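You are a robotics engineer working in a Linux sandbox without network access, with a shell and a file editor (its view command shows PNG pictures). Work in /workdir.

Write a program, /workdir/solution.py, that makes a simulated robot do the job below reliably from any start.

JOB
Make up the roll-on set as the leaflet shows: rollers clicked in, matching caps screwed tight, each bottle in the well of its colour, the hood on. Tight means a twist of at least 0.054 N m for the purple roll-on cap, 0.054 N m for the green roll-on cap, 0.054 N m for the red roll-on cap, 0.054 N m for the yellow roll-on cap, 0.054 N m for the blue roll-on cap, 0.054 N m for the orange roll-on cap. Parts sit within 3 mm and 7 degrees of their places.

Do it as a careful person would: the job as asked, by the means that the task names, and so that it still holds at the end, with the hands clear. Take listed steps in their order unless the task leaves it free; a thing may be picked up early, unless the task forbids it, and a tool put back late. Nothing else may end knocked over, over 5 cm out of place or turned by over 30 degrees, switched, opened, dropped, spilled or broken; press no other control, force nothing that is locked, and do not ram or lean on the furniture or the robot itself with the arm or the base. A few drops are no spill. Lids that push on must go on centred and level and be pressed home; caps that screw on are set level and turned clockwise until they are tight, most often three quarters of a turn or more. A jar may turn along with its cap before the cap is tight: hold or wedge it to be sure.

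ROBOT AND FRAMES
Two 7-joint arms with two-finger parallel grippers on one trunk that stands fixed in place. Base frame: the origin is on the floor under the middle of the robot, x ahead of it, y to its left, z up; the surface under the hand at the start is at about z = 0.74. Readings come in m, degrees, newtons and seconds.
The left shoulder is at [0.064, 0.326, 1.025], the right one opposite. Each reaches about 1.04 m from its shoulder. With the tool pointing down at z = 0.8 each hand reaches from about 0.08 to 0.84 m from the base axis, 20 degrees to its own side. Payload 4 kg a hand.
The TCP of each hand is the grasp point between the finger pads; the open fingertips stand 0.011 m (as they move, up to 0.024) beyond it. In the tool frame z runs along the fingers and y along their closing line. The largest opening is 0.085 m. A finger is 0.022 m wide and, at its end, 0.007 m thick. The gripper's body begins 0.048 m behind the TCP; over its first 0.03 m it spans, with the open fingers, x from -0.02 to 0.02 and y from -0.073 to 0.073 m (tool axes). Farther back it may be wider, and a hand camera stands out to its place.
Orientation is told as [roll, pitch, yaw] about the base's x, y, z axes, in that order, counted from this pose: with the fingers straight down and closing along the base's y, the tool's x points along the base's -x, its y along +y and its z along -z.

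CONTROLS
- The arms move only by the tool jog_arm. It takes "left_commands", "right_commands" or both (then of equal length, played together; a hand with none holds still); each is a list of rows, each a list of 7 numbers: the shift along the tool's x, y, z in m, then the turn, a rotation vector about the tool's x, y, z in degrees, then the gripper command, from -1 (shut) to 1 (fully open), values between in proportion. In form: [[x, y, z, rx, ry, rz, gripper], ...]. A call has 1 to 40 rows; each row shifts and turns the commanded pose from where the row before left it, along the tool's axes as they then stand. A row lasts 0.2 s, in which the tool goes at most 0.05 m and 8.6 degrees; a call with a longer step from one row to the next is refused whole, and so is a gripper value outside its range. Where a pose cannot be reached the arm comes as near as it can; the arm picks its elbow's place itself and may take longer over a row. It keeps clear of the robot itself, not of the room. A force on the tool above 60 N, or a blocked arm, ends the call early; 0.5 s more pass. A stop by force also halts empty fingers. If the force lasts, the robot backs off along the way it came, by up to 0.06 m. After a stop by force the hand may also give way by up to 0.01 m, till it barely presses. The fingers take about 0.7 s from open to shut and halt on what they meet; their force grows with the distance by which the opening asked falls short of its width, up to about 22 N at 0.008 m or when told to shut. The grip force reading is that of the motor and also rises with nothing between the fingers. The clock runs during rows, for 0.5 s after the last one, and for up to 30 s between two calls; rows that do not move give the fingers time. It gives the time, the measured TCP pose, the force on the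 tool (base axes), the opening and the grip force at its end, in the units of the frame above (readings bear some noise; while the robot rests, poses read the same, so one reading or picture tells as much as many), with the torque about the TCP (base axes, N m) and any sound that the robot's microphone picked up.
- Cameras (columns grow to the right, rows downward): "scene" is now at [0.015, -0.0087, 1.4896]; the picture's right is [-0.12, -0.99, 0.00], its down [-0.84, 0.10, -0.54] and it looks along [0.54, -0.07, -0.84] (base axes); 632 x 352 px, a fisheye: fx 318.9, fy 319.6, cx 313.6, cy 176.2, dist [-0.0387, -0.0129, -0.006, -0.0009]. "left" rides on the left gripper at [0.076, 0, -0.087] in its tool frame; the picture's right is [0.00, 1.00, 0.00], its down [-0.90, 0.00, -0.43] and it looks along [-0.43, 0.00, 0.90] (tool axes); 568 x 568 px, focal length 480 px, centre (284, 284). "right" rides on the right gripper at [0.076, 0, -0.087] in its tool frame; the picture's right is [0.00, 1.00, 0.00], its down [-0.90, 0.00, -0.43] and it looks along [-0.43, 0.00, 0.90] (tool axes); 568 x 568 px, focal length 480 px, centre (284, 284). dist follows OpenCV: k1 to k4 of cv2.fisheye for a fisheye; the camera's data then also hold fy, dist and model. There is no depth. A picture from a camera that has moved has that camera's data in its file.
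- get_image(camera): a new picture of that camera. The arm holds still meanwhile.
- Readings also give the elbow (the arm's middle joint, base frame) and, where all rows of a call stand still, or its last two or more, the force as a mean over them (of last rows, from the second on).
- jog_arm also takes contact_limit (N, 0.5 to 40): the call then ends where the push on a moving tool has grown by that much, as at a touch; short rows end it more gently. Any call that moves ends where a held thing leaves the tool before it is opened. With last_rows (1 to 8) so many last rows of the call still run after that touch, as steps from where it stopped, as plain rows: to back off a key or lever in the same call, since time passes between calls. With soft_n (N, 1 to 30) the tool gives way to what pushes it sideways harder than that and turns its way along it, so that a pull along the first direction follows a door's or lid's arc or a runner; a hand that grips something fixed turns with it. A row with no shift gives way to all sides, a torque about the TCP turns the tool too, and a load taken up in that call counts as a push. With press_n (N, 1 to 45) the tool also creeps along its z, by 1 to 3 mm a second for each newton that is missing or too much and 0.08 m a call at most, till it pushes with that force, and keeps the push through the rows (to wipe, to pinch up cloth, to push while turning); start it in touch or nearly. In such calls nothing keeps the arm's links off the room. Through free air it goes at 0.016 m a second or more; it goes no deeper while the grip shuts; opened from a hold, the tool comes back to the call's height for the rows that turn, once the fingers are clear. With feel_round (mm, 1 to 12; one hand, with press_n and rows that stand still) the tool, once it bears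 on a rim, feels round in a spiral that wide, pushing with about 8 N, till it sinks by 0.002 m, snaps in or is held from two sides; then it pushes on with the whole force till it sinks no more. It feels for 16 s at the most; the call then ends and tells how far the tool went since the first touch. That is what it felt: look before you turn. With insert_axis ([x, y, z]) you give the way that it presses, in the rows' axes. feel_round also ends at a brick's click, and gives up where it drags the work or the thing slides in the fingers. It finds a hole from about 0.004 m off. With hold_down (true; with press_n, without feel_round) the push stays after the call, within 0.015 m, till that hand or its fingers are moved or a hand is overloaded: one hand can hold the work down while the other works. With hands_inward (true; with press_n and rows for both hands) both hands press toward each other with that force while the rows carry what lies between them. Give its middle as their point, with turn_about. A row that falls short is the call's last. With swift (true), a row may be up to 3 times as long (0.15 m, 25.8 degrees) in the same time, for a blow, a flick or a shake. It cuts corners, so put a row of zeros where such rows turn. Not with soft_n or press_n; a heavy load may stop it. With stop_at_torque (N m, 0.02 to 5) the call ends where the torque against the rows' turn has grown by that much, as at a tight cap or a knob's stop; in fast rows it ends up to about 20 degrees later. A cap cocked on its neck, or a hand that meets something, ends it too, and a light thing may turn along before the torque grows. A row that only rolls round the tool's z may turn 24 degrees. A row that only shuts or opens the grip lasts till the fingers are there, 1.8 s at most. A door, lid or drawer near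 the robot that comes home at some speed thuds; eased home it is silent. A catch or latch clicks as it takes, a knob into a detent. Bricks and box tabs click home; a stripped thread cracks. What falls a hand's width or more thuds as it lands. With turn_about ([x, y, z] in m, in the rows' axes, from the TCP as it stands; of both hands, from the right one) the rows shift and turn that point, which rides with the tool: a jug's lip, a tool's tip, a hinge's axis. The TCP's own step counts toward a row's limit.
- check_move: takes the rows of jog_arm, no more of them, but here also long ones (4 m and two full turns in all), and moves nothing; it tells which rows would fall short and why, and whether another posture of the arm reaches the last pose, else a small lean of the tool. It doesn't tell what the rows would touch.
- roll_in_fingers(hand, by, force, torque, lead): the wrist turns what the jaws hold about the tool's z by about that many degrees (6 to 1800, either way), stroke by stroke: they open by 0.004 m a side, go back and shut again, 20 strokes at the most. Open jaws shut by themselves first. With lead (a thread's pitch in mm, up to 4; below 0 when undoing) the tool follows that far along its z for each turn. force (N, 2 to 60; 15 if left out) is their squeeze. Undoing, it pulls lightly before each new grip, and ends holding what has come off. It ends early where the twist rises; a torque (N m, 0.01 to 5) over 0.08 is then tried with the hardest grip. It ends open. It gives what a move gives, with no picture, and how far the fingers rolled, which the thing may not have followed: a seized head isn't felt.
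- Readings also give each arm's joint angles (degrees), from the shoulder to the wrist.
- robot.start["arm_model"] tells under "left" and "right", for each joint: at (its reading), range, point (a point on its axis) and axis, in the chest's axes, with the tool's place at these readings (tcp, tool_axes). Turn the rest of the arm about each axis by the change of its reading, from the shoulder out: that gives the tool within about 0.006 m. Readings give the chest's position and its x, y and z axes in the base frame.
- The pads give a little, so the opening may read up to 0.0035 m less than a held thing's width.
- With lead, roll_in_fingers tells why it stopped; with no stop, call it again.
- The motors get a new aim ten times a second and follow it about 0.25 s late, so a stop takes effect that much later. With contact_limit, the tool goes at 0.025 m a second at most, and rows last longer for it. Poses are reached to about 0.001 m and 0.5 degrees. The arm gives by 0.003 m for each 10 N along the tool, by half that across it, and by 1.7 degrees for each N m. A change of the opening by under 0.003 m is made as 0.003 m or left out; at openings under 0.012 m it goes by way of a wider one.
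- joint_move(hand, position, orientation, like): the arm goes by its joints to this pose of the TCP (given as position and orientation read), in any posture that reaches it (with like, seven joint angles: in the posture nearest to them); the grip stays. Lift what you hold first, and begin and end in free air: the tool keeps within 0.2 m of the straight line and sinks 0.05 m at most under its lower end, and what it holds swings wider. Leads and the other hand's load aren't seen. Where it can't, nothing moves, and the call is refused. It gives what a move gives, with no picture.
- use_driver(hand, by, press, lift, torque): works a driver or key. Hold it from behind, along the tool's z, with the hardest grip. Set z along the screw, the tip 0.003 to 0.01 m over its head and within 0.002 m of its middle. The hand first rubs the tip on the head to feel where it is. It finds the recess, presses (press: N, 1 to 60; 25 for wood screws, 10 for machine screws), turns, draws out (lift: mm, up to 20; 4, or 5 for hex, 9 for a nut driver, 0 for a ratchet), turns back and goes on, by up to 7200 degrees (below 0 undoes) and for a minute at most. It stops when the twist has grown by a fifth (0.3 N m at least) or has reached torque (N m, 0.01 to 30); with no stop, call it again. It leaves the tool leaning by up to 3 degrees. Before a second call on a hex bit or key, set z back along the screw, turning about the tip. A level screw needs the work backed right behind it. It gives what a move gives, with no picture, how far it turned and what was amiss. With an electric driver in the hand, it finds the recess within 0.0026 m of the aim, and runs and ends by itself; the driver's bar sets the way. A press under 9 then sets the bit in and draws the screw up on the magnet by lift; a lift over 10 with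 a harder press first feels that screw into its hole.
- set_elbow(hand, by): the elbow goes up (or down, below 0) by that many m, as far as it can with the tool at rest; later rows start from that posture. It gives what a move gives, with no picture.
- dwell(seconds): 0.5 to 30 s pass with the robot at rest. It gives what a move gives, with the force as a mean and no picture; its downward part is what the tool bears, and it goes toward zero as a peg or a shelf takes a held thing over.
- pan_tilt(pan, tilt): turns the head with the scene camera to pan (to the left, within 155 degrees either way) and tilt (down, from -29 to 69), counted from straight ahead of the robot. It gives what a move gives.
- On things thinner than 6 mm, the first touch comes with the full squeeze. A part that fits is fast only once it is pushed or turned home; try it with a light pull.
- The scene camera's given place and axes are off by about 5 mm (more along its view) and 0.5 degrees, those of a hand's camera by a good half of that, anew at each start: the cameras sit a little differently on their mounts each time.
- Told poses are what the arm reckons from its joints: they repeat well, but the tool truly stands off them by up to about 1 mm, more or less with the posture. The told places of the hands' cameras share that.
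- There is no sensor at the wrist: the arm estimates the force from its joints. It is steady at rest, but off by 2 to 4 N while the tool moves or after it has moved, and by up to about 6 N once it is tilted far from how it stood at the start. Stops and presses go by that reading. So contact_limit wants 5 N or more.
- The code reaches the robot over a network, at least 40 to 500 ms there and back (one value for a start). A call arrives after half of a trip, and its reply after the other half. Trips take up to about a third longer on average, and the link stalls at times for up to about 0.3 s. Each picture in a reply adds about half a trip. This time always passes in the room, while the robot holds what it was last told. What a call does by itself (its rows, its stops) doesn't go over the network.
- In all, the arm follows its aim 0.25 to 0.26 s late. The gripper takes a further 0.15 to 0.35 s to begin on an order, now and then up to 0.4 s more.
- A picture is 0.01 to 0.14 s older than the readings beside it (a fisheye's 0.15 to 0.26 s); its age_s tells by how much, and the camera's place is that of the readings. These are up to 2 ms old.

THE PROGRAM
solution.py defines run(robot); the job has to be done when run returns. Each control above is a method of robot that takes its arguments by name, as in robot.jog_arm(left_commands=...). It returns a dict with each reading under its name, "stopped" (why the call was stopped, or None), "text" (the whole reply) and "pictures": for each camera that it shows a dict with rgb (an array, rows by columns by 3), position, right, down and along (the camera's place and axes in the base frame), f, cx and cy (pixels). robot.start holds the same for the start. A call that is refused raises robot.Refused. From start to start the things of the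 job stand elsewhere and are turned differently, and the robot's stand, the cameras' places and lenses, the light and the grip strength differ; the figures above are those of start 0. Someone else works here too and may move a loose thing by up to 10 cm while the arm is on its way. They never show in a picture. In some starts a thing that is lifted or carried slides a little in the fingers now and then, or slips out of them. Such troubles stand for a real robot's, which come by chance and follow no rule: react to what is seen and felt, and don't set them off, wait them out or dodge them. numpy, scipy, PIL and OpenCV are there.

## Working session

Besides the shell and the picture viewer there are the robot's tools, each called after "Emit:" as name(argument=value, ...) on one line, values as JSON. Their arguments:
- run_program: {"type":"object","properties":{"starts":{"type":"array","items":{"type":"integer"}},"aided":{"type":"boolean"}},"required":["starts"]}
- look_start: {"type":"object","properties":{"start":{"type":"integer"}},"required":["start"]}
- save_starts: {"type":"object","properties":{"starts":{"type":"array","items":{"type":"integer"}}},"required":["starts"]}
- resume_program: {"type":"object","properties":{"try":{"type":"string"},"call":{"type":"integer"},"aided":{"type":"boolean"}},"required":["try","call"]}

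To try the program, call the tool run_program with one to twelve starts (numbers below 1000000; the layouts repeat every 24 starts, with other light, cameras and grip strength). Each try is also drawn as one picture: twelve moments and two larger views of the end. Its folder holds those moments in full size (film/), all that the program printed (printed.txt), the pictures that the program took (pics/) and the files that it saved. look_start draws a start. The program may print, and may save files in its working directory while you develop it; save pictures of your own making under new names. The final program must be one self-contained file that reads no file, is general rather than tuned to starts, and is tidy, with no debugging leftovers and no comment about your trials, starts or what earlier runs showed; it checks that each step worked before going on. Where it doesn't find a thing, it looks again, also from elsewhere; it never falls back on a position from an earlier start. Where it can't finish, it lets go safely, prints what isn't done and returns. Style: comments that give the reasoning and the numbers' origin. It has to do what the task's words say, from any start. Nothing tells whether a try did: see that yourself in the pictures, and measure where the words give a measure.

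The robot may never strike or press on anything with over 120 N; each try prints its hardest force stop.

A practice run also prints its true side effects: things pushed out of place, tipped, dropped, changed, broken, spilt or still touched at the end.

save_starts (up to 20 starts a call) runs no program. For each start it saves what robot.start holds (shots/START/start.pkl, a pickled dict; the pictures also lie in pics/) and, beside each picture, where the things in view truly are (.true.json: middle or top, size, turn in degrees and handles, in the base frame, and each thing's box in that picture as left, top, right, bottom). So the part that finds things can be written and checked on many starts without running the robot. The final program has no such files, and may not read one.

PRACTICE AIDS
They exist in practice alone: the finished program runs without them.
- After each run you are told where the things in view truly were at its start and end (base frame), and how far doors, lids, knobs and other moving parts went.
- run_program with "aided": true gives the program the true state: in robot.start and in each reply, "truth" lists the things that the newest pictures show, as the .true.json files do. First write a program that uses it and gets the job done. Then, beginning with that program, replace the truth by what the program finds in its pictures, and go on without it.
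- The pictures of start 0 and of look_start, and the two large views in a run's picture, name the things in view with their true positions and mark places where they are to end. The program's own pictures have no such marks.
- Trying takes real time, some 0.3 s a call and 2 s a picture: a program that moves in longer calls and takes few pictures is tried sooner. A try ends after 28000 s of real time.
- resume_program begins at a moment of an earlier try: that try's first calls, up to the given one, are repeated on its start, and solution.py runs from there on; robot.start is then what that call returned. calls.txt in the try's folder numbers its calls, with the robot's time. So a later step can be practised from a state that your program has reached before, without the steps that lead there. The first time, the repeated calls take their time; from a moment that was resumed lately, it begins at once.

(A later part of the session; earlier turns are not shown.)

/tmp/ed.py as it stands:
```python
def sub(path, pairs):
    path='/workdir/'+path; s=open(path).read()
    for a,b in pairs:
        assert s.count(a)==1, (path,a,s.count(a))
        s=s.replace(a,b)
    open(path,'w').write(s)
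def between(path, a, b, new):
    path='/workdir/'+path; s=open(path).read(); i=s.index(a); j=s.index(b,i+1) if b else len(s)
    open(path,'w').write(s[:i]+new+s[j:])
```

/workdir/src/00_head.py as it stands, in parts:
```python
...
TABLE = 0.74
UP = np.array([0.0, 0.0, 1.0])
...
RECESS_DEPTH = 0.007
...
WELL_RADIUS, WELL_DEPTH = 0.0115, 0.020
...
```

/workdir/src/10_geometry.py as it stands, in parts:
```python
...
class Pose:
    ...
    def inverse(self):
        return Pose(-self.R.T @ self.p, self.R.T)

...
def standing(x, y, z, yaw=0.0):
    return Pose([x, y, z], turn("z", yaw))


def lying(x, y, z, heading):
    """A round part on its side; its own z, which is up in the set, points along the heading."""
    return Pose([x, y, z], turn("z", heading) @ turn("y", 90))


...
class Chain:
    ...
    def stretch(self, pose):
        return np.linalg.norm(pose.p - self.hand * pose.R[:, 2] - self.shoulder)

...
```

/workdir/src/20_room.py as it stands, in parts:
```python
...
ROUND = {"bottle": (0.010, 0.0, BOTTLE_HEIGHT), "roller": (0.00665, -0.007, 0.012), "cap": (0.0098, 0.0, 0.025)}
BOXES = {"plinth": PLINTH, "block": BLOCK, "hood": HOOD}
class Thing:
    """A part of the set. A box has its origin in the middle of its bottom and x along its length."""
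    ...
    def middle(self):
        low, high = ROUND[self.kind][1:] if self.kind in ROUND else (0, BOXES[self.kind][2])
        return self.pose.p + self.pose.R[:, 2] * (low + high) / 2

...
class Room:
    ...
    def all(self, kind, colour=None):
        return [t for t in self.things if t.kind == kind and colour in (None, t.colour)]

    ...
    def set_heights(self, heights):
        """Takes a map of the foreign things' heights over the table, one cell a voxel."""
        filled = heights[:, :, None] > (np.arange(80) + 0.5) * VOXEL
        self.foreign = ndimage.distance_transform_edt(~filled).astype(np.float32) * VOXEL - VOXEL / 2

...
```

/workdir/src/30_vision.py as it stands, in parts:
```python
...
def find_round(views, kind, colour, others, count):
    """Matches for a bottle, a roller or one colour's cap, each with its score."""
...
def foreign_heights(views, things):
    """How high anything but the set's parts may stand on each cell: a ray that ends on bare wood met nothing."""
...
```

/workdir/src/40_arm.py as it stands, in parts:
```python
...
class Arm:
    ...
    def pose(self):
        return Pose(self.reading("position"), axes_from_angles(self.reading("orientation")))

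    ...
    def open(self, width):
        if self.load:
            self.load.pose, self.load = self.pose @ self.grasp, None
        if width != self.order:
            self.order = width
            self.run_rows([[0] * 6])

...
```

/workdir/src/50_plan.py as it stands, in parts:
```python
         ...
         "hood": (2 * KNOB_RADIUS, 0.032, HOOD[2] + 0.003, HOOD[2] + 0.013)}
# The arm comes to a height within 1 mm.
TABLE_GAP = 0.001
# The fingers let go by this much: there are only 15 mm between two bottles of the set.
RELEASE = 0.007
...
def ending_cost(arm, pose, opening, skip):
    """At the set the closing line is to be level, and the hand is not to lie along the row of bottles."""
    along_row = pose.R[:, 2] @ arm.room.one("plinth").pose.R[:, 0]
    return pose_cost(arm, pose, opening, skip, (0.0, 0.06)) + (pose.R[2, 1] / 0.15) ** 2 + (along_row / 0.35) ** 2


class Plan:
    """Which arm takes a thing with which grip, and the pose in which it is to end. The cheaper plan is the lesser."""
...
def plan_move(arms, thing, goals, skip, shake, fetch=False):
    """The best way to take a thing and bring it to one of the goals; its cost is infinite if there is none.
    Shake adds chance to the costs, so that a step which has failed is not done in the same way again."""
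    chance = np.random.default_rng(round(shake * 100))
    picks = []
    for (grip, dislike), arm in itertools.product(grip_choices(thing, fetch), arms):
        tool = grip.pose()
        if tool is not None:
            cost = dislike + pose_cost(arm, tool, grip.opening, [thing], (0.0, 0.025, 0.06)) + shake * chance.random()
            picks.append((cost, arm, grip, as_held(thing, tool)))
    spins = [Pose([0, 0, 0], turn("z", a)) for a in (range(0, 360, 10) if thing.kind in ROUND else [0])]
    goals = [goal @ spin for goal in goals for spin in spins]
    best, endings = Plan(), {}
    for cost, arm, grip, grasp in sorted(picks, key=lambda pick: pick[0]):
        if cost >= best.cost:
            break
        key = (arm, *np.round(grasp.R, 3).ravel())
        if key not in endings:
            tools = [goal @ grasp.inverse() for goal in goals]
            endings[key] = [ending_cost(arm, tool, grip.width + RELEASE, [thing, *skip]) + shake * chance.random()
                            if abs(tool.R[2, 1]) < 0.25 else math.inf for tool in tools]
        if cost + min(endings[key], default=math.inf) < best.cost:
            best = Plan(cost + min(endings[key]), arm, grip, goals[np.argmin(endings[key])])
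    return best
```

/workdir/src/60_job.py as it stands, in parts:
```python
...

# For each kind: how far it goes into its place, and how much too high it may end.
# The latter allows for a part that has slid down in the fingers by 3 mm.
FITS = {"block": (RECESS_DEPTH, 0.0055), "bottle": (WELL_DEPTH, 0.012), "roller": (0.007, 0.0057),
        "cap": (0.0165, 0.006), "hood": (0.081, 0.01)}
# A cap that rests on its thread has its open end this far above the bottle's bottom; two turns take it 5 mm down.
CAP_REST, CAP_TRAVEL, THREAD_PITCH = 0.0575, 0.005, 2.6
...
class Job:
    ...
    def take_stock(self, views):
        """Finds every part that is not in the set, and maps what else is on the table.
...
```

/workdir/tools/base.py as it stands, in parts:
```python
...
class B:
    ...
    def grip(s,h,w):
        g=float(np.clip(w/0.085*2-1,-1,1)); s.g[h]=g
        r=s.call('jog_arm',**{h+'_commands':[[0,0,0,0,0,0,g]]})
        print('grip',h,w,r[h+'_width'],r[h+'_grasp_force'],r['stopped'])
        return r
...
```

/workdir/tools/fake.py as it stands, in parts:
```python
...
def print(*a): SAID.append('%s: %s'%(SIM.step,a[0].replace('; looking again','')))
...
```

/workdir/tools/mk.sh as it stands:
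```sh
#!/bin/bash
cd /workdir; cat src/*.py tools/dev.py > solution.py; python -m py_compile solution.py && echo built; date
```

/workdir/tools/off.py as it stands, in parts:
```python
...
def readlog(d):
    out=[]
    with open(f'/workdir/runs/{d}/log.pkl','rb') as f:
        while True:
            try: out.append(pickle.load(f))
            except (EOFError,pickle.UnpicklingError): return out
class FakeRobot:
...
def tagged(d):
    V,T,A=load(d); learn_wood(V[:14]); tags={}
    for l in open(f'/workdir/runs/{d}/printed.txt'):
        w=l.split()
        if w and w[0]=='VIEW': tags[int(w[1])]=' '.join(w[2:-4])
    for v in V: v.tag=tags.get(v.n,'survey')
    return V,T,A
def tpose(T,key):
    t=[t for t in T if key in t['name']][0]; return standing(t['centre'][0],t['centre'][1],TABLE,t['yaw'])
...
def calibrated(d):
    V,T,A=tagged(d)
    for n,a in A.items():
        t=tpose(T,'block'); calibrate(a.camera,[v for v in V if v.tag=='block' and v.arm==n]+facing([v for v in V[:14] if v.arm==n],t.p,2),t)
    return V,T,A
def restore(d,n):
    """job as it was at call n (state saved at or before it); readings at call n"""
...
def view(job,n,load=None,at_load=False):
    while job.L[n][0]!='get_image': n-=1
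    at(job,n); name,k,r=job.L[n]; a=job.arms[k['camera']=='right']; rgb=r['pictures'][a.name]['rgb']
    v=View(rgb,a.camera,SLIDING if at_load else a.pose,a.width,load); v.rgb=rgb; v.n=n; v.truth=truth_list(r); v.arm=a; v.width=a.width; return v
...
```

View /tmp/m.png

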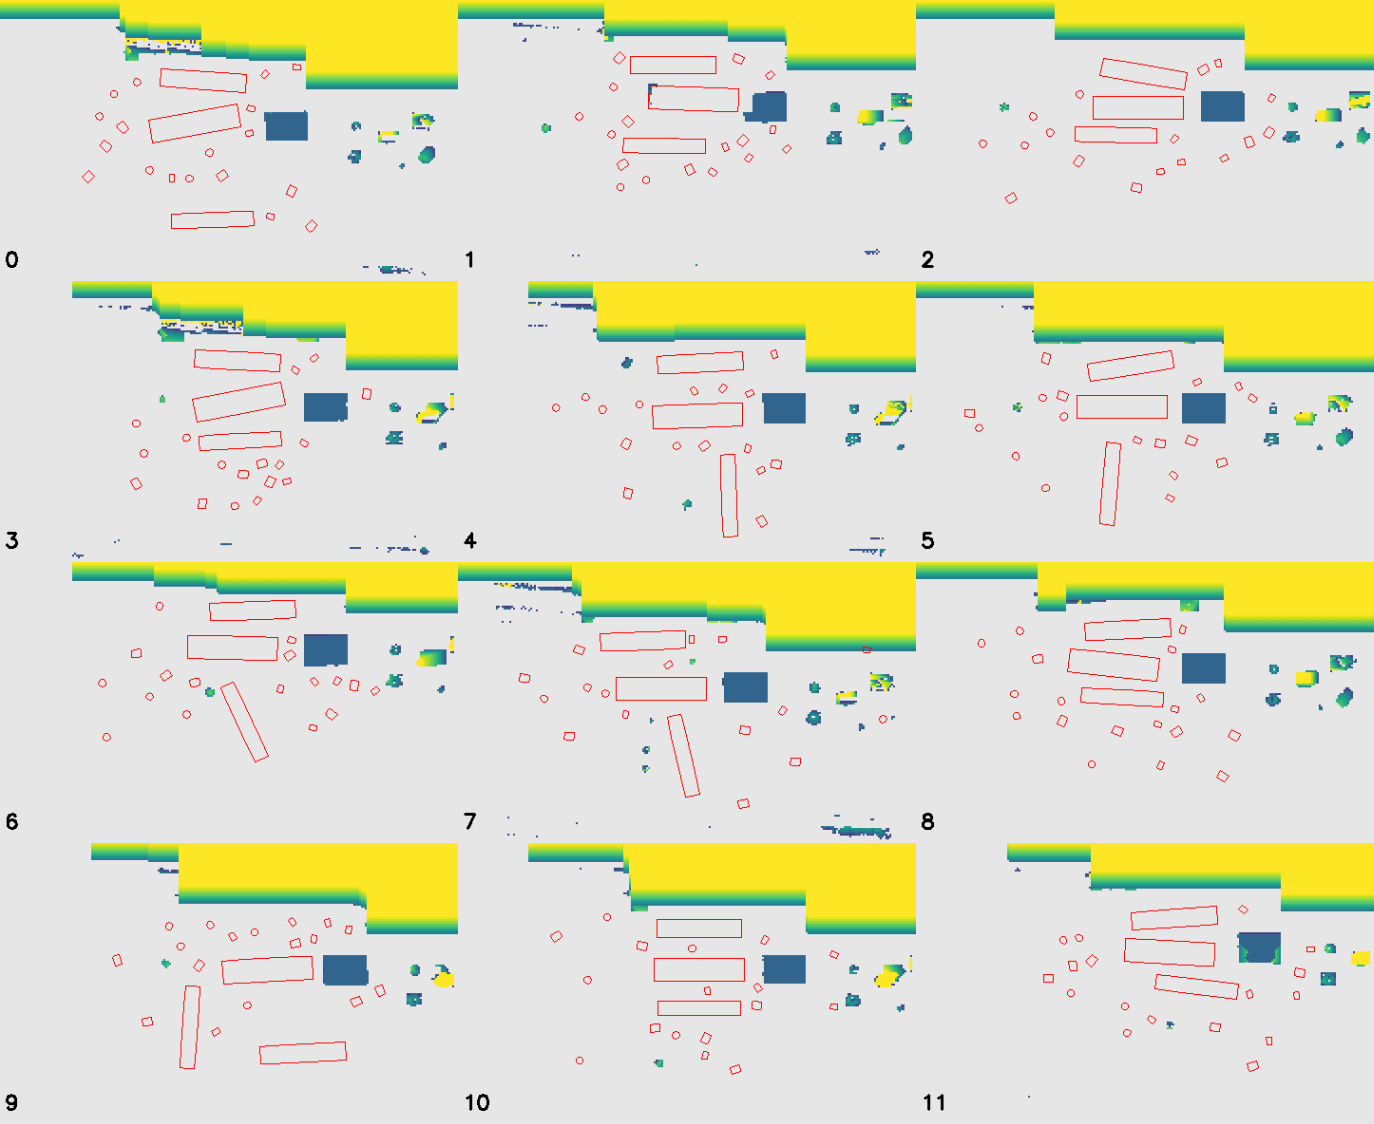

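```bash
cd /workdir; cat > /tmp/mkrooms.py <<'E'
import sys; ks=list(map(int,sys.argv[1:]))
exec(open('/workdir/tools/off.py').read())
for k in ks:
    d='015_start%d'%k; V,T,A=calibrated(d); start=readlog(d)[0][2]; job=Job(FakeRobot(start)); job.take_stock(V[:14]); r=job.room
    bad=[]
    for t in r.things:
        key={'block':'well block','roller':'insert','cap':'roll-on cap','bottle':'roll-on bottle'}.get(t.kind,t.kind)
        e=min([np.linalg.norm(np.array(x['centre'])[:2]-t.middle[:2]) for x in T if key in x['name']] or [9])
        if e>0.004: bad.append((str(t),t.middle.round(3),round(e,3)))
    print(k,collections.Counter(t.kind for t in r.things).values(),bad,flush=True)
    pickle.dump(([(t.kind,t.colour,t.pose.p,t.pose.R) for t in r.things],r.foreign,r.table,start),open('/tmp/room%d.pkl'%k,'wb'))
E
export OMP_NUM_THREADS=1; (python /tmp/mkrooms.py 0 1 2 3 4 5 > /tmp/f1.txt 2>&1 &  python /tmp/mkrooms.py 6 7 8 9 10 11 > /tmp/f2.txt 2>&1; wait); cat /tmp/f1.txt /tmp/f2.txt | cut -c1-320
```

```text
0 dict_values([1, 1, 1, 6, 6, 6]) []
1 dict_values([1, 1, 1, 6, 6, 6]) [('orange cap', array([0.806, 0.122, 0.75 ]), np.float64(0.171))]
2 dict_values([1, 1, 1, 6, 5, 6]) []
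3 dict_values([1, 1, 1, 6, 4, 6]) []
4 dict_values([1, 1, 1, 6, 5, 6]) [('plinth', array([ 0.681, -0.617,  0.747]), np.float64(0.537)), ('green cap', array([0.742, 0.1  , 0.75 ]), np.float64(0.005)), ('red cap', array([0.401, 0.098, 0.75 ]), np.float64(0.006)), ('orange cap', array([0.532, 0.102, 0.75 ]), np.float64(0.007)), ('purple bottle', array([0.621
5 dict_values([1, 1, 1, 6, 6, 6]) []
6 dict_values([1, 1, 1, 6, 5, 6]) [('hood', array([ 0.798, -0.121,  0.785]), np.float64(0.034)), ('orange cap', array([0.661, 0.108, 0.75 ]), np.float64(0.078))]
7 dict_values([1, 1, 1, 6, 4, 6]) [('hood', array([0.751, 0.053, 0.785]), np.float64(0.006)), ('green cap', array([0.654, 0.371, 0.75 ]), np.float64(0.004)), ('red cap', array([0.729, 0.228, 0.75 ]), np.float64(0.004)), ('purple bottle', array([0.6  , 0.319, 0.771]), np.float64(0.004)), ('red bottle', array([0.614, 0.1
8 dict_values([1, 1, 1, 6, 6, 6]) []
9 dict_values([1, 1, 1, 6, 5, 6]) []
10 dict_values([1, 1, 1, 6, 5, 6]) [('plinth', array([ 0.624, -0.098,  0.747]), np.float64(0.008)), ('orange cap', array([0.689, 0.062, 0.75 ]), np.float64(0.219))]
11 dict_values([1, 1, 1, 6, 5, 6]) [('plinth', array([ 0.675, -0.121,  0.747]), np.float64(0.004))]
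```

```bash
cd /workdir; ls runs | tr '\n' ' '; echo; for d in runs/02[01]*; do echo $d; grep -m2 stock $d/notes.txt | tail -1 | tr ',' '\n' | grep -c bottle; done; cat > /tmp/b1.py <<'E'
import sys; ks=list(map(int,sys.argv[1:]))
exec(open('/workdir/tools/off.py').read())
for k in ks:
    d='015_start%d'%k; V,T,A=calibrated(d); start=readlog(d)[0][2]; job=Job(FakeRobot(start)); V=V[:14]; job.take_stock(V); r=job.room
    others=[t for t in r.things if t.kind in ('block','plinth','hood','cap')]
    F=find_round(V,'bottle',None,others,7)
    print(k,'truth',[(x['name'][:4],tuple(np.round(x['centre'][:2],3).tolist())) for x in T if 'roll-on bottle' in x['name']])
    for t,s in sorted(F,key=lambda m:-m[1])[:10]: print('   ',t,t.middle[:2],t.lies,'%.2f'%s)
E
export OMP_NUM_THREADS=1; (python /tmp/b1.py 2 3 > /tmp/f1.txt 2>&1 &  python /tmp/b1.py 9 > /tmp/f2.txt 2>&1; wait); cat /tmp/f1.txt /tmp/f2.txt | cut -c1-320
```

```text
002_start1 003_start0 004_start0 005_start0 006_start0 007_start0 008_start0 009_start0 010_start0 011_start0 012_start0 013_start0 014_start0 015_start0 015_start1 015_start10 015_start11 015_start2 015_start3 015_start4 015_start5 015_start6 015_start7 015_start8 015_start9 016_start0 016_start1 016_start11 016_start3 016_start6 016_start7 016_start9 017_start2 018_start2 019_start10 019_start2 019_start5 020_start0 020_start10 020_start2 020_start5 020_start6 020_start9 021_start0 021_start10 021_start2 021_start5 021_start6 021_start9 
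runs/020_start0
6
runs/020_start10
6
runs/020_start2
6
runs/020_start5
6
runs/020_start6
6
runs/020_start9
6
runs/021_start0
6
runs/021_start10
6
runs/021_start2
6
runs/021_start5
6
runs/021_start6
6
runs/021_start9
6
2 truth [('purp', (0.711, 0.113)), ('gree', (0.653, 0.236)), ('red ', (0.577, 0.257)), ('yell', (0.673, 0.309)), ('blue', (0.582, 0.367)), ('oran', (0.61, 0.19))]
    purple bottle [0.7117 0.114 ] False 0.80
    purple bottle [0.7117 0.114 ] False 0.79
    blue bottle [0.5818 0.3692] False 0.76
    blue bottle [0.5818 0.3692] False 0.76
    green bottle [0.6536 0.237 ] False 0.70
    green bottle [0.6536 0.237 ] False 0.70
    orange bottle [0.6107 0.1915] False 0.69
    red bottle [0.5774 0.2586] False 0.66
    orange bottle [ 0.5909 -0.62  ] False 0.23
    orange bottle [ 0.5909 -0.62  ] False 0.23
3 truth [('purp', (0.368, -0.074)), ('gree', (0.509, 0.167)), ('red ', (0.589, 0.187)), ('yell', (0.648, 0.114)), ('blue', (0.55, 0.055)), ('oran', (0.476, -0.04))]
    green bottle [0.5058 0.1674] False 0.65
    green bottle [0.5058 0.1674] False 0.64
    blue bottle [0.5493 0.055 ] False 0.62
    red bottle [0.5861 0.1867] False 0.49
    orange bottle [ 0.4757 -0.0395] False 0.41
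    purple bottle [ 0.6114 -0.5954] True 0.20
    purple bottle [ 0.5942 -0.5988] False 0.02
    purple bottle [ 0.6447 -0.6536] False 0.00
    purple bottle [ 0.3679 -0.0738] False 0.00
    purple bottle [0.6453 0.1141] False 0.00
9 truth [('purp', (0.726, -0.123)), ('gree', (0.743, 0.099)), ('red ', (0.644, 0.103)), ('yell', (0.533, -0.104)), ('blue', (0.689, 0.067)), ('oran', (0.746, -0.007))]
    blue bottle [0.6878 0.068 ] False 0.78
    blue bottle [0.6878 0.068 ] False 0.78
    orange bottle [ 0.7451 -0.0068] False 0.71
    purple bottle [ 0.7256 -0.1245] False 0.69
    purple bottle [ 0.7255 -0.1244] False 0.69
    green bottle [0.742  0.0992] False 0.68
    green bottle [0.742  0.0992] False 0.68
    yellow bottle [ 0.5326 -0.1057] False 0.45
    blue bottle [ 0.5495 -0.5465] False 0.10
    purple bottle [ 0.6097 -0.6211] True 0.08
```

```bash
cd /workdir; cat > /tmp/b2.py <<'E'
import sys; ds=sys.argv[1:]
exec(open('/workdir/tools/off.py').read())
for d in ds:
    job=restore(d,0); ns=[i for i,l in enumerate(job.L) if l[0]=='get_image'][:14]; V=[view(job,n) for n in ns]
    job.room.things=[]; job.take_stock(V); r=job.room
    T={(x['name'],tuple(x['centre'])):x for v in V for x in v.truth}.values(); bad=[]
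    for t in r.things:
        key={'block':'well block','roller':'insert','cap':'roll-on cap','bottle':'roll-on bottle'}.get(t.kind,t.kind)
        e=min([np.linalg.norm(np.array(x['centre'])[:2]-t.middle[:2]) for x in T if key in x['name']] or [9])
        if e>0.004: bad.append((str(t),t.middle.round(3),round(float(e),3)))
    print(d,list(collections.Counter(t.kind for t in r.things).values()),bad,flush=True)
E
export OMP_NUM_THREADS=1; (python /tmp/b2.py 021_start2 021_start9 021_start10 > /tmp/f1.txt 2>&1 &  python /tmp/b2.py 021_start6 021_start5 021_start0 > /tmp/f2.txt 2>&1; wait); cat /tmp/f1.txt /tmp/f2.txt | cut -c1-320; grep -c . runs/015_start2/printed.txt; head -c 600 runs/015_start2/printed.txt; sed -n 1,52p tools/collect.py | head -30
```

```text
021_start2 [1, 1, 1, 6, 6, 5] [('yellow cap', array([ 0.773, -0.211,  0.75 ]), 0.226), ('orange cap', array([ 0.463, -0.036,  0.75 ]), 0.168), ('roller', array([0.855, 0.167, 0.747]), 0.399)]
021_start9 [1, 1, 1, 6, 6, 6] [('roller', array([ 0.595, -0.651,  0.747]), 0.37), ('roller', array([ 0.594, -0.634,  0.747]), 0.355), ('roller', array([ 0.54 , -0.55 ,  0.747]), 0.316)]
021_start10 [1, 1, 1, 6, 5, 4] [('hood', array([ 0.704, -0.09 ,  0.785]), 0.031)]
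021_start6 [1, 1, 1, 6, 6, 6] [('hood', array([0.827, 0.005, 0.785]), 0.125), ('orange cap', array([0.661, 0.108, 0.75 ]), 0.078)]
021_start5 [1, 1, 1, 6, 6, 4] [('hood', array([ 0.708, -0.021,  0.785]), 0.028)]
021_start0 [1, 1, 1, 6, 6, 6] []
0
def survey(arms):
    views=[]
    for a in arms.values():
        ys=[0.36,0.22,0.08] if a.side>0 else [-0.46,-0.32,-0.18,-0.04]
        for x,y in [(0.46,y) for y in ys]+[(0.66,y) for y in ys[::-1]]:
            R=tool_axes(0,25.5 if x<0.5 else 36); a.travel(Pose(np.array([x,y,TABLE+0.38])-R@a.camera.mount.p,R)); views.append(a.look())
        a.park()
    return views
def run(robot):
    link=Link(robot); room=Room(); arms={n:Arm(link,room,n) for n in ('left','right')}
    for a in arms.values(): a.park()
    V=survey(arms); learn_wood(V)
    T={}
    with open('log.pkl','rb') as f:
        while True:
            try: n,k,r=_pk.load(f)
            except EOFError: break
            tr=r.get('truth') or []
            for t in (tr['things'] if isinstance(tr,dict) else tr): T[(t['name'],)+(tuple(t['centre']) if 'insert' in t['name'] else ())]=t
    for t in T.values():
        n=t['name']; c=np.array(t['centre'])
        for k,key in (('plinth','plinth'),('block','well block'),('hood','hood')):
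            if key in n: room.things.append(Thing(k,standing(c[0],c[1],TABLE,t['yaw'])))
        if 'roll-on bottle' in n: room.things.append(Thing('bottle',standing(c[0],c[1],TABLE),n.split()[0]))
        if 'roll-on cap' in n: room.things.append(Thing('cap',standing(c[0],c[1],TABLE),n.split()[0])); room.things[-1].t=t
        if 'insert' in n: room.things.append(Thing('roller',standing(c[0],c[1],TABLE+0.007))); room.things[-1].t=t
    room.set_heights(foreign_heights(V,room.things))
    def go(a,target,options,tag):
        for h,t,d in options:
            p=a.viewpoint(target,h,t,d)
```

```bash
cd /workdir; sed -i 's/\[:14\]; V=/[:21]; V=/' /tmp/b2.py; cat > /tmp/mkrooms.py <<'E'
import sys; ks=list(map(int,sys.argv[1:]))
exec(open('/workdir/tools/off.py').read())
for k in ks:
    d='015_start%d'%k; V,T,A=tagged(d); start=readlog(d)[0][2]; job=Job(FakeRobot(start)); job.take_stock(V[:14]); r=job.room
    r.things=[t for t in r.things if t.kind!='bottle' and t.middle[1]>-0.52]+[Thing('bottle',standing(*x['centre'][:2],TABLE),x['name'].split()[0]) for x in T if 'roll-on bottle' in x['name']]
    r.things=[t for t in r.things if t.kind in ROUND]+[Thing(kd,tpose(T,{'block':'well block'}.get(kd,kd))) for kd in BOXES]
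    for x in T:
        if 'insert' in x['name'] and min(np.linalg.norm(t.middle[:2]-x['centre'][:2]) for t in r.all('roller'))>0.01: r.things.append(Thing('roller',lying(*x['centre'][:2],TABLE+0.00665,40))); print('added roller')
    r.set_heights(foreign_heights(V[:14],r.things))
    print(k,collections.Counter(t.kind for t in r.things),flush=True)
    pickle.dump(([(t.kind,t.colour,t.pose.p,t.pose.R) for t in r.things],r.foreign,r.table,start),open('/tmp/room%d.pkl'%k,'wb'))
E
export OMP_NUM_THREADS=1; ( (python /tmp/b2.py 021_start2 021_start9 021_start10; python /tmp/mkrooms.py 0 1 2 3 4 5) > /tmp/f1.txt 2>&1 &  (python /tmp/b2.py 021_start6 021_start5 021_start0; python /tmp/mkrooms.py 6 7 8 9 10 11) > /tmp/f2.txt 2>&1; wait); cat /tmp/f1.txt /tmp/f2.txt | cut -c1-220
```

```text
021_start2 [1, 1, 1, 6, 6, 6] [('yellow cap', array([ 0.773, -0.211,  0.75 ]), 0.226), ('orange cap', array([ 0.463, -0.036,  0.75 ]), 0.168)]
021_start9 [1, 1, 1, 6, 6, 6] []
021_start10 [1, 1, 1, 6, 6, 6] []
0 Counter({'cap': 6, 'roller': 6, 'bottle': 6, 'plinth': 1, 'block': 1, 'hood': 1})
1 Counter({'cap': 6, 'roller': 6, 'bottle': 6, 'plinth': 1, 'block': 1, 'hood': 1})
2 Counter({'cap': 6, 'roller': 6, 'bottle': 6, 'plinth': 1, 'block': 1, 'hood': 1})
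3 Counter({'cap': 6, 'roller': 6, 'bottle': 6, 'plinth': 1, 'block': 1, 'hood': 1})
4 Counter({'roller': 6, 'bottle': 6, 'cap': 5, 'plinth': 1, 'block': 1, 'hood': 1})
5 Counter({'cap': 6, 'roller': 6, 'bottle': 6, 'plinth': 1, 'block': 1, 'hood': 1})
021_start6 [1, 1, 1, 6, 6, 6] []
021_start5 [1, 1, 1, 6, 6, 6] []
021_start0 [1, 1, 1, 6, 6, 6] []
6 Counter({'cap': 6, 'roller': 6, 'bottle': 6, 'plinth': 1, 'block': 1, 'hood': 1})
added roller
7 Counter({'cap': 6, 'roller': 6, 'bottle': 6, 'plinth': 1, 'block': 1, 'hood': 1})
8 Counter({'cap': 6, 'roller': 6, 'bottle': 6, 'plinth': 1, 'block': 1, 'hood': 1})
9 Counter({'cap': 6, 'roller': 6, 'bottle': 6, 'plinth': 1, 'block': 1, 'hood': 1})
10 Counter({'cap': 6, 'roller': 6, 'bottle': 6, 'plinth': 1, 'block': 1, 'hood': 1})
11 Counter({'cap': 6, 'roller': 6, 'bottle': 6, 'plinth': 1, 'block': 1, 'hood': 1})
```

```bash
cd /workdir; export OMP_NUM_THREADS=1; (python tools/fake.py 6 3 8 > /tmp/f1.txt 2>&1 &  python tools/fake.py 7 11 1 > /tmp/f2.txt 2>&1; wait); cat /tmp/f1.txt /tmp/f2.txt | cut -c1-420
```

```text
6 set(0.73,-0.07) OK 37s 961 aside: roller> worst 9.8 fit roller orange | arms 0.015 tighten green  
3 set(0.64,-0.08) OK 51s 954 aside: roller> worst 8.8 fit roller blue | arms 0.025 tighten green {'unreach fit cap blue step_over': 1} 
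8 set(0.69,0.02) OK 46s 998 aside: hood>roller> worst 5.3 fit roller orange | arms 0.025 tighten red {'unreach fit hood None step_over': 1, 'unreach fit hood None creep': 3} 
7 set(0.62,0.01) OK 66s 1063 aside: roller>roller>hood>roller>red cap> worst 9.6 fit roller blue | arms 0.025 tighten orange  
11 set(0.67,-0.12) OK 36s 918 aside:  worst 6.7 fit roller orange | arms 0.025 tighten red  
1 set(0.70,-0.07) OK 51s 994 aside: hood>orange ca> worst 10.1 fit cap orange | arms 0.023 tighten purple {'unreach fit cap orange let_go': 1, 'unreach fit hood None step_over': 1, 'unreach fit hood None creep': 3} 
```

```bash
cd /workdir; cat > /tmp/e3.py <<'E'
exec(open('/tmp/ed.py').read())
fits='''# For each kind: how far it goes into its place, and how much too high it may end.
# The latter allows for a part that has slid down in the fingers by 3 mm.
FITS = {"block": (RECESS_DEPTH, 0.0055), "bottle": (WELL_DEPTH, 0.012), "roller": (0.007, 0.0057),
        "cap": (0.0165, 0.006), "hood": (0.081, 0.01)}
'''
sub('src/60_job.py',[(fits,'')])
sub('src/50_plan.py',[('# The arm comes to a height within 1 mm.\n',fits+'# The arm comes to a height within 1 mm.\n'),
('''        if key not in endings:
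            tools = [goal @ grasp.inverse() for goal in goals]
            endings[key] = [ending_cost(arm, tool, grip.width + RELEASE, [thing, *skip]) + shake * chance.random()
                            if abs(tool.R[2, 1]) < 0.25 else math.inf for tool in tools]
''','''        if key not in endings:
            tools = [goal @ grasp.inverse() for goal in goals]
            endings[key] = [ending_cost(arm, tool, grip.width + RELEASE, [thing, *skip]) + shake * chance.random()
                            if abs(tool.R[2, 1]) < 0.25 and arm.chain.stretch(tool + above) < arm.chain.reach - 0.01
                            else math.inf for tool in tools]
'''),
('''    best, endings = Plan(), {}
''','''    best, endings, above = Plan(), {}, UP * (0 if fetch else FITS[thing.kind][0] + 0.012)
''')])
E
python /tmp/e3.py; export OMP_NUM_THREADS=1; (python tools/fake.py 8 > /tmp/f1.txt 2>&1 &  python tools/fake.py 1 > /tmp/f2.txt 2>&1; wait); cat /tmp/f1.txt /tmp/f2.txt | cut -c1-420; tools/mk.sh
```

```text
8 set(0.69,0.02) OK 50s 997 aside: hood>roller> worst 5.3 fit roller orange | arms 0.025 tighten red  
1 set(0.70,-0.07) OK 52s 997 aside: hood>orange ca> worst 10.1 fit cap orange | arms 0.023 tighten purple {'unreach fit cap orange let_go': 1} 
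built
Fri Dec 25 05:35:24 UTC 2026
```

Emit:
run_program(starts=[1,2,3,4,6,8,9,11], aided=true)

```text
start 1: the program did not end by itself; ended at 156 s after 74 calls; force stops 0; side effects: none; picture: runs/022_start1/film.png
truly, at the start (base frame, m): dark wooden plinth middle [0.7, -0.075, 0.747], turned -92.0 degrees; bamboo well block middle [0.576, 0.002, 0.755], turned 89.0 degrees; purple lavender roll-on bottle middle [0.603, 0.142, 0.771], turned 79.0 degrees; green tea tree roll-on bottle middle [0.465, 0.119, 0.771], turned 58.0 degrees; red rosehip roll-on bottle middle [0.729, 0.137, 0.771], turned 123.0 degrees; yellow chamomile roll-on bottle middle [0.487, 0.05, 0.771], turned -125.0 degrees; blue juniper roll-on bottle middle [0.65, 0.227, 0.771], turned -28.0 degrees; orange neroli roll-on bottle middle [0.616, 0.313, 0.771], turned -132.0 degrees; clear display hood middle [0.789, -0.021, 0.794], turned -90.0 degrees; white roller insert middle [0.573, -0.157, 0.746], turned 108.0 degrees; white roller insert middle [0.568, -0.319, 0.746], turned 30.0 degrees; white roller insert middle [0.545, -0.219, 0.746], turned 145.0 degrees; white roller insert middle [0.619, -0.281, 0.746], turned -94.0 degrees; white roller insert middle [0.762, -0.275, 0.746], turned -50.0 degrees; white roller insert middle [0.509, -0.123, 0.746], turned 146.0 degrees; purple roll-on cap middle [0.59, -0.203, 0.75], turned 139.0 degrees
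truly, at the end (base frame, m): dark wooden plinth middle [0.7, -0.075, 0.747], turned -92.0 degrees; bamboo well block middle [0.576, 0.002, 0.755], turned 89.0 degrees; purple lavender roll-on bottle middle [0.603, 0.142, 0.771], turned 79.0 degrees; green tea tree roll-on bottle middle [0.465, 0.119, 0.771], turned 58.0 degrees; red rosehip roll-on bottle middle [0.729, 0.137, 0.771], turned 123.0 degrees; yellow chamomile roll-on bottle middle [0.487, 0.05, 0.771], turned -125.0 degrees; blue juniper roll-on bottle middle [0.65, 0.227, 0.771], turned -28.0 degrees; orange neroli roll-on bottle middle [0.616, 0.313, 0.771], turned -132.0 degrees; clear display hood middle [0.789, -0.021, 0.794], turned -90.0 degrees; white roller insert middle [0.573, -0.157, 0.746], turned 108.0 degrees; white roller insert middle [0.509, -0.123, 0.746], turned 146.0 degrees; purple roll-on cap middle [0.59, -0.203, 0.75], turned 139.0 degrees; green roll-on cap middle [0.636, 0.099, 0.75], turned -135.0 degrees; red roll-on cap middle [0.523, 0.114, 0.75], turned -57.0 degrees; yellow roll-on cap middle [0.805, -0.191, 0.75], turned -112.0 degrees; blue roll-on cap middle [0.512, -0.064, 0.75], turned -153.0 degrees

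start 2: the program ran to its end; ended at 3206 s after 1444 calls; force stops 0; side effects: none; picture: runs/022_start2/film.png
truly, at the start (base frame, m): dark wooden plinth middle [0.675, -0.04, 0.747], turned -90.0 degrees; bamboo well block middle [0.605, 0.019, 0.755], turned -91.0 degrees; purple lavender roll-on bottle middle [0.711, 0.113, 0.771], turned -72.0 degrees; green tea tree roll-on bottle middle [0.653, 0.236, 0.771], turned 44.0 degrees; red rosehip roll-on bottle middle [0.577, 0.257, 0.771], turned 70.0 degrees; yellow chamomile roll-on bottle middle [0.673, 0.309, 0.771], turned -148.0 degrees; blue juniper roll-on bottle middle [0.582, 0.367, 0.771], turned 161.0 degrees; orange neroli roll-on bottle middle [0.61, 0.19, 0.771], turned -41.0 degrees; clear display hood middle [0.765, -0.054, 0.794], turned -100.0 degrees; white roller insert middle [0.699, -0.39, 0.746], turned 61.0 degrees; white roller insert middle [0.789, -0.25, 0.746], turned -86.0 degrees; white roller insert middle [0.508, -0.098, 0.746], turned -56.0 degrees; white roller insert middle [0.541, -0.266, 0.746], turned 107.0 degrees; white roller insert middle [0.593, -0.134, 0.746], turned -42.0 degrees; white roller insert middle [0.531, -0.152, 0.746], turned 170.0 degrees; purple roll-on cap middle [0.583, -0.332, 0.75], turned 18.0 degrees
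truly, at the end (base frame, m): dark wooden plinth middle [0.683, -0.039, 0.747], turned -83.0 degrees; bamboo well block middle [0.683, -0.038, 0.762], turned -83.0 degrees; yellow chamomile roll-on bottle middle [0.685, -0.056, 0.788], turned 176.0 degrees; blue juniper roll-on bottle middle [0.689, -0.091, 0.788], turned 106.0 degrees; orange neroli roll-on bottle middle [0.694, -0.125, 0.788], turned -139.0 degrees; clear display hood middle [0.683, -0.039, 0.808], turned -83.0 degrees; green roll-on cap middle [0.676, 0.014, 0.822], turned 178.0 degrees; yellow roll-on cap middle [0.685, -0.056, 0.822], turned -138.0 degrees; blue roll-on cap middle [0.689, -0.091, 0.822], turned -172.0 degrees; orange roll-on cap middle [0.694, -0.125, 0.822], turned -169.0 degrees; white neck ring middle [0.595, -0.445, 0.756], turned -90.0 degrees; ring rest middle [0.595, -0.445, 0.748], turned -90.0 degrees; tall gold cap middle [0.595, -0.63, 0.757], turned -90.0 degrees; purple scent flask middle [0.65, -0.53, 0.779], turned -90.0 degrees; gold collar middle [0.673, -0.449, 0.747], turned -94.0 degrees
calls 1444 | the fingers did not get the roller; look | the green cap does not come tight; looki

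start 3: the program ran to its end; ended at 2749 s after 1346 calls; force stops 0; side effects: none; picture: runs/022_start3/film.png
truly, at the start (base frame, m): dark wooden plinth middle [0.641, -0.084, 0.747], turned -79.0 degrees; bamboo well block middle [0.539, -0.087, 0.755], turned -87.0 degrees; purple lavender roll-on bottle middle [0.368, -0.074, 0.771], turned -47.0 degrees; green tea tree roll-on bottle middle [0.509, 0.167, 0.771], turned 168.0 degrees; red rosehip roll-on bottle middle [0.589, 0.187, 0.771], turned 16.0 degrees; yellow chamomile roll-on bottle middle [0.648, 0.114, 0.771], turned 118.0 degrees; blue juniper roll-on bottle middle [0.55, 0.055, 0.771], turned -49.0 degrees; orange neroli roll-on bottle middle [0.476, -0.04, 0.771], turned 123.0 degrees; clear display hood middle [0.75, -0.08, 0.794], turned -93.0 degrees; white roller insert middle [0.757, -0.283, 0.746], turned 41.0 degrees; white roller insert middle [0.534, -0.256, 0.746], turned -123.0 degrees; white roller insert middle [0.476, -0.191, 0.746], turned -44.0 degrees; white roller insert middle [0.726, -0.232, 0.746], turned -35.0 degrees; purple roll-on cap middle [0.664, -0.421, 0.75], turned -4.0 degrees; green roll-on cap middle [0.43, 0.188, 0.75], turned 28.0 degrees; red roll-on cap middle [0.479, -0.146, 0.75], turned -76.0 degrees
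truly, at the end (base frame, m): dark wooden plinth middle [0.641, -0.082, 0.747], turned -74.0 degrees; bamboo well block middle [0.641, -0.082, 0.762], turned -74.0 degrees; yellow chamomile roll-on bottle middle [0.646, -0.099, 0.788], turned -135.0 degrees; blue juniper roll-on bottle middle [0.656, -0.133, 0.788], turned 48.0 degrees; orange neroli roll-on bottle middle [0.666, -0.166, 0.788], turned -130.0 degrees; clear display hood middle [0.64, -0.082, 0.808], turned -74.0 degrees; yellow roll-on cap middle [0.646, -0.099, 0.822], turned -171.0 degrees; blue roll-on cap middle [0.656, -0.133, 0.822], turned -170.0 degrees; orange roll-on cap middle [0.666, -0.166, 0.822], turned -162.0 degrees; ring rest middle [0.545, -0.495, 0.748], turned -90.0 degrees; purple scent flask middle [0.6, -0.58, 0.779], turned -90.0 degrees; tall gold cap middle [0.545, -0.68, 0.757], turned -90.0 degrees; purple tester lipstick middle [0.622, 0.586, 0.777], turned -98.0 degrees; roller holder middle [0.625, -0.315, 0.747], turned -90.0 degrees
calls 1346 | the purple bottle is nowhere to be seen;

start 4: the program ran to its end; ended at 3324 s after 1538 calls; force stops 0; side effects: none; picture: runs/022_start4/film.png
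truly, at the start (base frame, m): dark wooden plinth middle [0.605, -0.086, 0.747], turned -88.0 degrees; bamboo well block middle [0.395, -0.168, 0.755], turned 2.0 degrees; purple lavender roll-on bottle middle [0.619, 0.159, 0.771], turned 136.0 degrees; green tea tree roll-on bottle middle [0.374, -0.058, 0.771], turned 89.0 degrees; red rosehip roll-on bottle middle [0.623, 0.282, 0.771], turned 73.0 degrees; yellow chamomile roll-on bottle middle [0.632, 0.062, 0.771], turned 67.0 degrees; blue juniper roll-on bottle middle [0.652, 0.204, 0.771], turned -118.0 degrees; orange neroli roll-on bottle middle [0.529, -0.028, 0.771], turned 85.0 degrees; clear display hood middle [0.744, -0.092, 0.794], turned -87.0 degrees; white roller insert middle [0.465, -0.25, 0.746], turned -154.0 degrees; white roller insert middle [0.668, -0.221, 0.747], turned -153.0 degrees; white roller insert middle [0.681, -0.15, 0.746], turned 22.0 degrees; white roller insert middle [0.77, -0.285, 0.746], turned -160.0 degrees; white roller insert middle [0.523, -0.216, 0.746], turned 164.0 degrees; white roller insert middle [0.674, -0.075, 0.746], turned 118.0 degrees; purple roll-on cap middle [0.482, -0.29, 0.75], turned 84.0 degrees
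truly, at the end (base frame, m): dark wooden plinth middle [0.608, -0.086, 0.747], turned -88.0 degrees; bamboo well block middle [0.608, -0.086, 0.762], turned -88.0 degrees; yellow chamomile roll-on bottle middle [0.608, -0.103, 0.788], turned 147.0 degrees; blue juniper roll-on bottle middle [0.611, -0.138, 0.788], turned -169.0 degrees; orange neroli roll-on bottle middle [0.612, -0.173, 0.788], turned 172.0 degrees; clear display hood middle [0.608, -0.086, 0.808], turned -87.0 degrees; purple roll-on cap middle [0.604, 0.001, 0.822], turned -169.0 degrees; green roll-on cap middle [0.606, -0.033, 0.822], turned -163.0 degrees; yellow roll-on cap middle [0.608, -0.103, 0.822], turned 172.0 degrees; blue roll-on cap middle [0.611, -0.138, 0.822], turned 173.0 degrees; orange roll-on cap middle [0.612, -0.173, 0.822], turned 178.0 degrees; ring rest middle [0.545, -0.495, 0.748], turned -90.0 degrees; purple scent flask middle [0.6, -0.58, 0.779], turned -90.0 degrees; tall gold cap middle [0.545, -0.68, 0.757], turned -90.0 degrees; gold collar middle [0.625, -0.498, 0.747], turned -90.0 degrees; purple tester lipstick middle [0.622, 0.586, 0.777], turned -98.0 degrees
calls 1538 | the block does not go in; looking again | the fingers did not get the roller; look

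start 6: the program did not end by itself; ended at 131 s after 74 calls; force stops 0; side effects: none; picture: runs/022_start6/film.png
truly, at the start (base frame, m): dark wooden plinth middle [0.734, -0.067, 0.747], turned -91.0 degrees; bamboo well block middle [0.539, -0.098, 0.755], turned -155.0 degrees; purple lavender roll-on bottle middle [0.846, 0.126, 0.771], turned -168.0 degrees; green tea tree roll-on bottle middle [0.606, 0.151, 0.771], turned 118.0 degrees; red rosehip roll-on bottle middle [0.56, 0.054, 0.771], turned 176.0 degrees; yellow chamomile roll-on bottle middle [0.641, 0.272, 0.771], turned -145.0 degrees; blue juniper roll-on bottle middle [0.5, 0.264, 0.771], turned -115.0 degrees; orange neroli roll-on bottle middle [0.616, -0.01, 0.771], turned -178.0 degrees; clear display hood middle [0.832, -0.12, 0.794], turned -88.0 degrees; white roller insert middle [0.646, -0.282, 0.747], turned 128.0 degrees; white roller insert middle [0.648, -0.342, 0.746], turned -122.0 degrees; white roller insert middle [0.524, -0.278, 0.746], turned 168.0 degrees; white roller insert middle [0.621, -0.442, 0.746], turned -50.0 degrees; white roller insert middle [0.627, -0.192, 0.746], turned -12.0 degrees; white roller insert middle [0.755, -0.223, 0.746], turned -14.0 degrees; purple roll-on cap middle [0.56, -0.326, 0.75], turned -134.0 degrees
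truly, at the end (base frame, m): dark wooden plinth middle [0.734, -0.067, 0.747], turned -91.0 degrees; bamboo well block middle [0.539, -0.098, 0.755], turned -155.0 degrees; purple lavender roll-on bottle middle [0.846, 0.126, 0.771], turned -168.0 degrees; green tea tree roll-on bottle middle [0.606, 0.151, 0.771], turned 118.0 degrees; red rosehip roll-on bottle middle [0.56, 0.054, 0.771], turned 176.0 degrees; yellow chamomile roll-on bottle middle [0.641, 0.272, 0.771], turned -145.0 degrees; blue juniper roll-on bottle middle [0.5, 0.264, 0.771], turned -115.0 degrees; orange neroli roll-on bottle middle [0.616, -0.01, 0.771], turned -178.0 degrees; clear display hood middle [0.832, -0.12, 0.794], turned -88.0 degrees; white roller insert middle [0.755, -0.223, 0.746], turned -14.0 degrees; purple roll-on cap middle [0.56, -0.326, 0.75], turned -134.0 degrees; green roll-on cap middle [0.643, 0.032, 0.75], turned 102.0 degrees; red roll-on cap middle [0.721, 0.186, 0.75], turned -85.0 degrees; yellow roll-on cap middle [0.715, -0.217, 0.75], turned 124.0 degrees; blue roll-on cap middle [0.637, -0.386, 0.75], turned 172.0 degrees; orange roll-on cap middle [0.661, 0.107, 0.75], turned -55.0 degrees

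start 8: the program ran to its end; ended at 3016 s after 1707 calls; force stops 0; side effects: none; picture: runs/022_start8/film.png
truly, at the start (base frame, m): dark wooden plinth middle [0.689, 0.025, 0.747], turned -96.0 degrees; bamboo well block middle [0.604, 0.002, 0.755], turned -93.0 degrees; purple lavender roll-on bottle middle [0.428, 0.082, 0.771], turned 45.0 degrees; green tea tree roll-on bottle middle [0.746, 0.372, 0.771], turned 78.0 degrees; red rosehip roll-on bottle middle [0.555, 0.279, 0.771], turned 54.0 degrees; yellow chamomile roll-on bottle middle [0.613, 0.285, 0.771], turned 72.0 degrees; blue juniper roll-on bottle middle [0.594, 0.162, 0.771], turned 66.0 degrees; orange neroli roll-on bottle middle [0.779, 0.271, 0.771], turned -161.0 degrees; clear display hood middle [0.782, -0.012, 0.794], turned -87.0 degrees; white roller insert middle [0.572, -0.136, 0.746], turned 164.0 degrees; white roller insert middle [0.728, -0.127, 0.746], turned 24.0 degrees; white roller insert middle [0.601, -0.203, 0.746], turned -141.0 degrees; white roller insert middle [0.78, -0.154, 0.746], turned 162.0 degrees; white roller insert middle [0.532, -0.091, 0.746], turned 68.0 degrees; white roller insert middle [0.424, -0.098, 0.746], turned -110.0 degrees; purple roll-on cap middle [0.394, -0.261, 0.75], turned 55.0 degrees
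truly, at the end (base frame, m): dark wooden plinth middle [0.692, 0.027, 0.747], turned -95.0 degrees; bamboo well block middle [0.693, 0.028, 0.762], turned -95.0 degrees; purple lavender roll-on bottle middle [0.7, 0.115, 0.788], turned 140.0 degrees; green tea tree roll-on bottle middle [0.697, 0.08, 0.788], turned 164.0 degrees; red rosehip roll-on bottle middle [0.694, 0.045, 0.788], turned 139.0 degrees; yellow chamomile roll-on bottle middle [0.691, 0.01, 0.788], turned 158.0 degrees; blue juniper roll-on bottle middle [0.687, -0.024, 0.788], turned 73.0 degrees; orange neroli roll-on bottle middle [0.685, -0.059, 0.788], turned 133.0 degrees; clear display hood middle [0.782, -0.012, 0.794], turned -87.0 degrees; white roller insert middle [0.694, 0.045, 0.821], turned 180.0 degrees; white roller insert middle [0.688, -0.023, 0.824], turned -20.0 degrees; white roller insert middle [0.691, 0.01, 0.821], turned -160.0 degrees; white roller insert middle [0.7, 0.115, 0.821], turned 175.0 degrees; white roller insert middle [0.697, 0.08, 0.821], turned 131.0 degrees; purple roll-on cap middle [0.394, -0.261, 0.75], turned 55.0 degrees; green roll-on cap middle [0.705, 0.223, 0.75], turned -79.0 degrees
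calls 1707 | the roller does not go in; looking again | the roller does not go in; looking again | the roller does not go in; looking again | the roller does not go in; looking again | the blue roller did not snap in; looking | the blue roller did not snap in; looking | not done: press the blue roller

start 9: the program ran to its end; ended at 3830 s after 1875 calls; force stops 0; side effects: none; picture: runs/022_start9/film.png
truly, at the start (base frame, m): dark wooden plinth middle [0.626, -0.159, 0.747], turned -87.0 degrees; bamboo well block middle [0.475, 0.045, 0.755], turned 176.0 degrees; purple lavender roll-on bottle middle [0.726, -0.123, 0.771], turned 121.0 degrees; green tea tree roll-on bottle middle [0.743, 0.099, 0.771], turned 149.0 degrees; red rosehip roll-on bottle middle [0.644, 0.103, 0.771], turned -143.0 degrees; yellow chamomile roll-on bottle middle [0.533, -0.104, 0.771], turned -41.0 degrees; blue juniper roll-on bottle middle [0.689, 0.067, 0.771], turned 147.0 degrees; orange neroli roll-on bottle middle [0.746, -0.007, 0.771], turned -83.0 degrees; clear display hood middle [0.407, -0.252, 0.794], turned -87.0 degrees; white roller insert middle [0.753, -0.222, 0.746], turned 123.0 degrees; white roller insert middle [0.714, -0.065, 0.746], turned 123.0 degrees; white roller insert middle [0.751, -0.315, 0.746], turned -170.0 degrees; white roller insert middle [0.465, -0.021, 0.746], turned 124.0 degrees; white roller insert middle [0.709, -0.278, 0.746], turned 82.0 degrees; purple roll-on cap middle [0.696, -0.229, 0.75], turned 102.0 degrees; green roll-on cap middle [0.492, 0.156, 0.75], turned -81.0 degrees
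truly, at the end (base frame, m): dark wooden plinth middle [0.625, -0.161, 0.747], turned -83.0 degrees; bamboo well block middle [0.625, -0.161, 0.762], turned -83.0 degrees; purple lavender roll-on bottle middle [0.616, -0.074, 0.788], turned 173.0 degrees; clear display hood middle [0.626, -0.161, 0.808], turned -83.0 degrees; purple roll-on cap middle [0.616, -0.074, 0.822], turned -180.0 degrees; ring rest middle [0.545, -0.545, 0.748], turned -90.0 degrees; purple tester lipstick middle [0.622, 0.536, 0.777], turned -98.0 degrees; purple scent flask middle [0.6, -0.63, 0.779], turned -90.0 degrees; roller holder middle [0.625, -0.365, 0.747], turned -90.0 degrees
calls 1875 | the roller is not where it was; looking  | the set is not where it was; looking aga | the hood is not where it was; looking ag | no hand can bring the hood to its place; | the hood does not go in; looking again | the hood is not where it was; looking ag

start 11: the program ran to its end; ended at 2471 s after 1244 calls; force stops 0; side effects: none; picture: runs/022_start11/film.png
truly, at the start (base frame, m): dark wooden plinth middle [0.672, -0.123, 0.747], turned -93.0 degrees; bamboo well block middle [0.582, -0.193, 0.755], turned 83.0 degrees; purple lavender roll-on bottle middle [0.528, -0.007, 0.771], turned 135.0 degrees; green tea tree roll-on bottle middle [0.474, -0.128, 0.771], turned 43.0 degrees; red rosehip roll-on bottle middle [0.456, -0.014, 0.771], turned 146.0 degrees; yellow chamomile roll-on bottle middle [0.709, 0.113, 0.771], turned 113.0 degrees; blue juniper roll-on bottle middle [0.565, 0.136, 0.771], turned 18.0 degrees; orange neroli roll-on bottle middle [0.703, 0.156, 0.771], turned -8.0 degrees; clear display hood middle [0.762, -0.135, 0.794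], turned -86.0 degrees; white roller insert middle [0.78, -0.318, 0.746], turned -49.0 degrees; white roller insert middle [0.492, -0.078, 0.746], turned -31.0 degrees; white roller insert middle [0.557, -0.335, 0.746], turned 19.0 degrees; white roller insert middle [0.553, -0.459, 0.746], turned -174.0 degrees; white roller insert middle [0.435, -0.387, 0.746], turned 94.0 degrees; purple roll-on cap middle [0.615, -0.467, 0.75], turned -103.0 degrees; green roll-on cap middle [0.649, 0.08, 0.75], turned -49.0 degrees
truly, at the end (base frame, m): dark wooden plinth middle [0.674, -0.12, 0.747], turned -94.0 degrees; bamboo well block middle [0.674, -0.12, 0.762], turned -94.0 degrees; yellow chamomile roll-on bottle middle [0.673, -0.137, 0.788], turned 97.0 degrees; blue juniper roll-on bottle middle [0.671, -0.173, 0.788], turned 96.0 degrees; orange neroli roll-on bottle middle [0.669, -0.207, 0.788], turned 83.0 degrees; clear display hood middle [0.674, -0.119, 0.808], turned -94.0 degrees; yellow roll-on cap middle [0.673, -0.137, 0.822], turned 176.0 degrees; blue roll-on cap middle [0.671, -0.173, 0.822], turned 171.0 degrees; orange roll-on cap middle [0.669, -0.207, 0.822], turned 172.0 degrees; ring rest middle [0.595, -0.545, 0.748], turned -90.0 degrees; purple tester lipstick middle [0.672, 0.536, 0.777], turned -98.0 degrees; purple scent flask middle [0.65, -0.63, 0.779], turned -90.0 degrees
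calls 1244 | the green bottle is nowhere to be seen;
```

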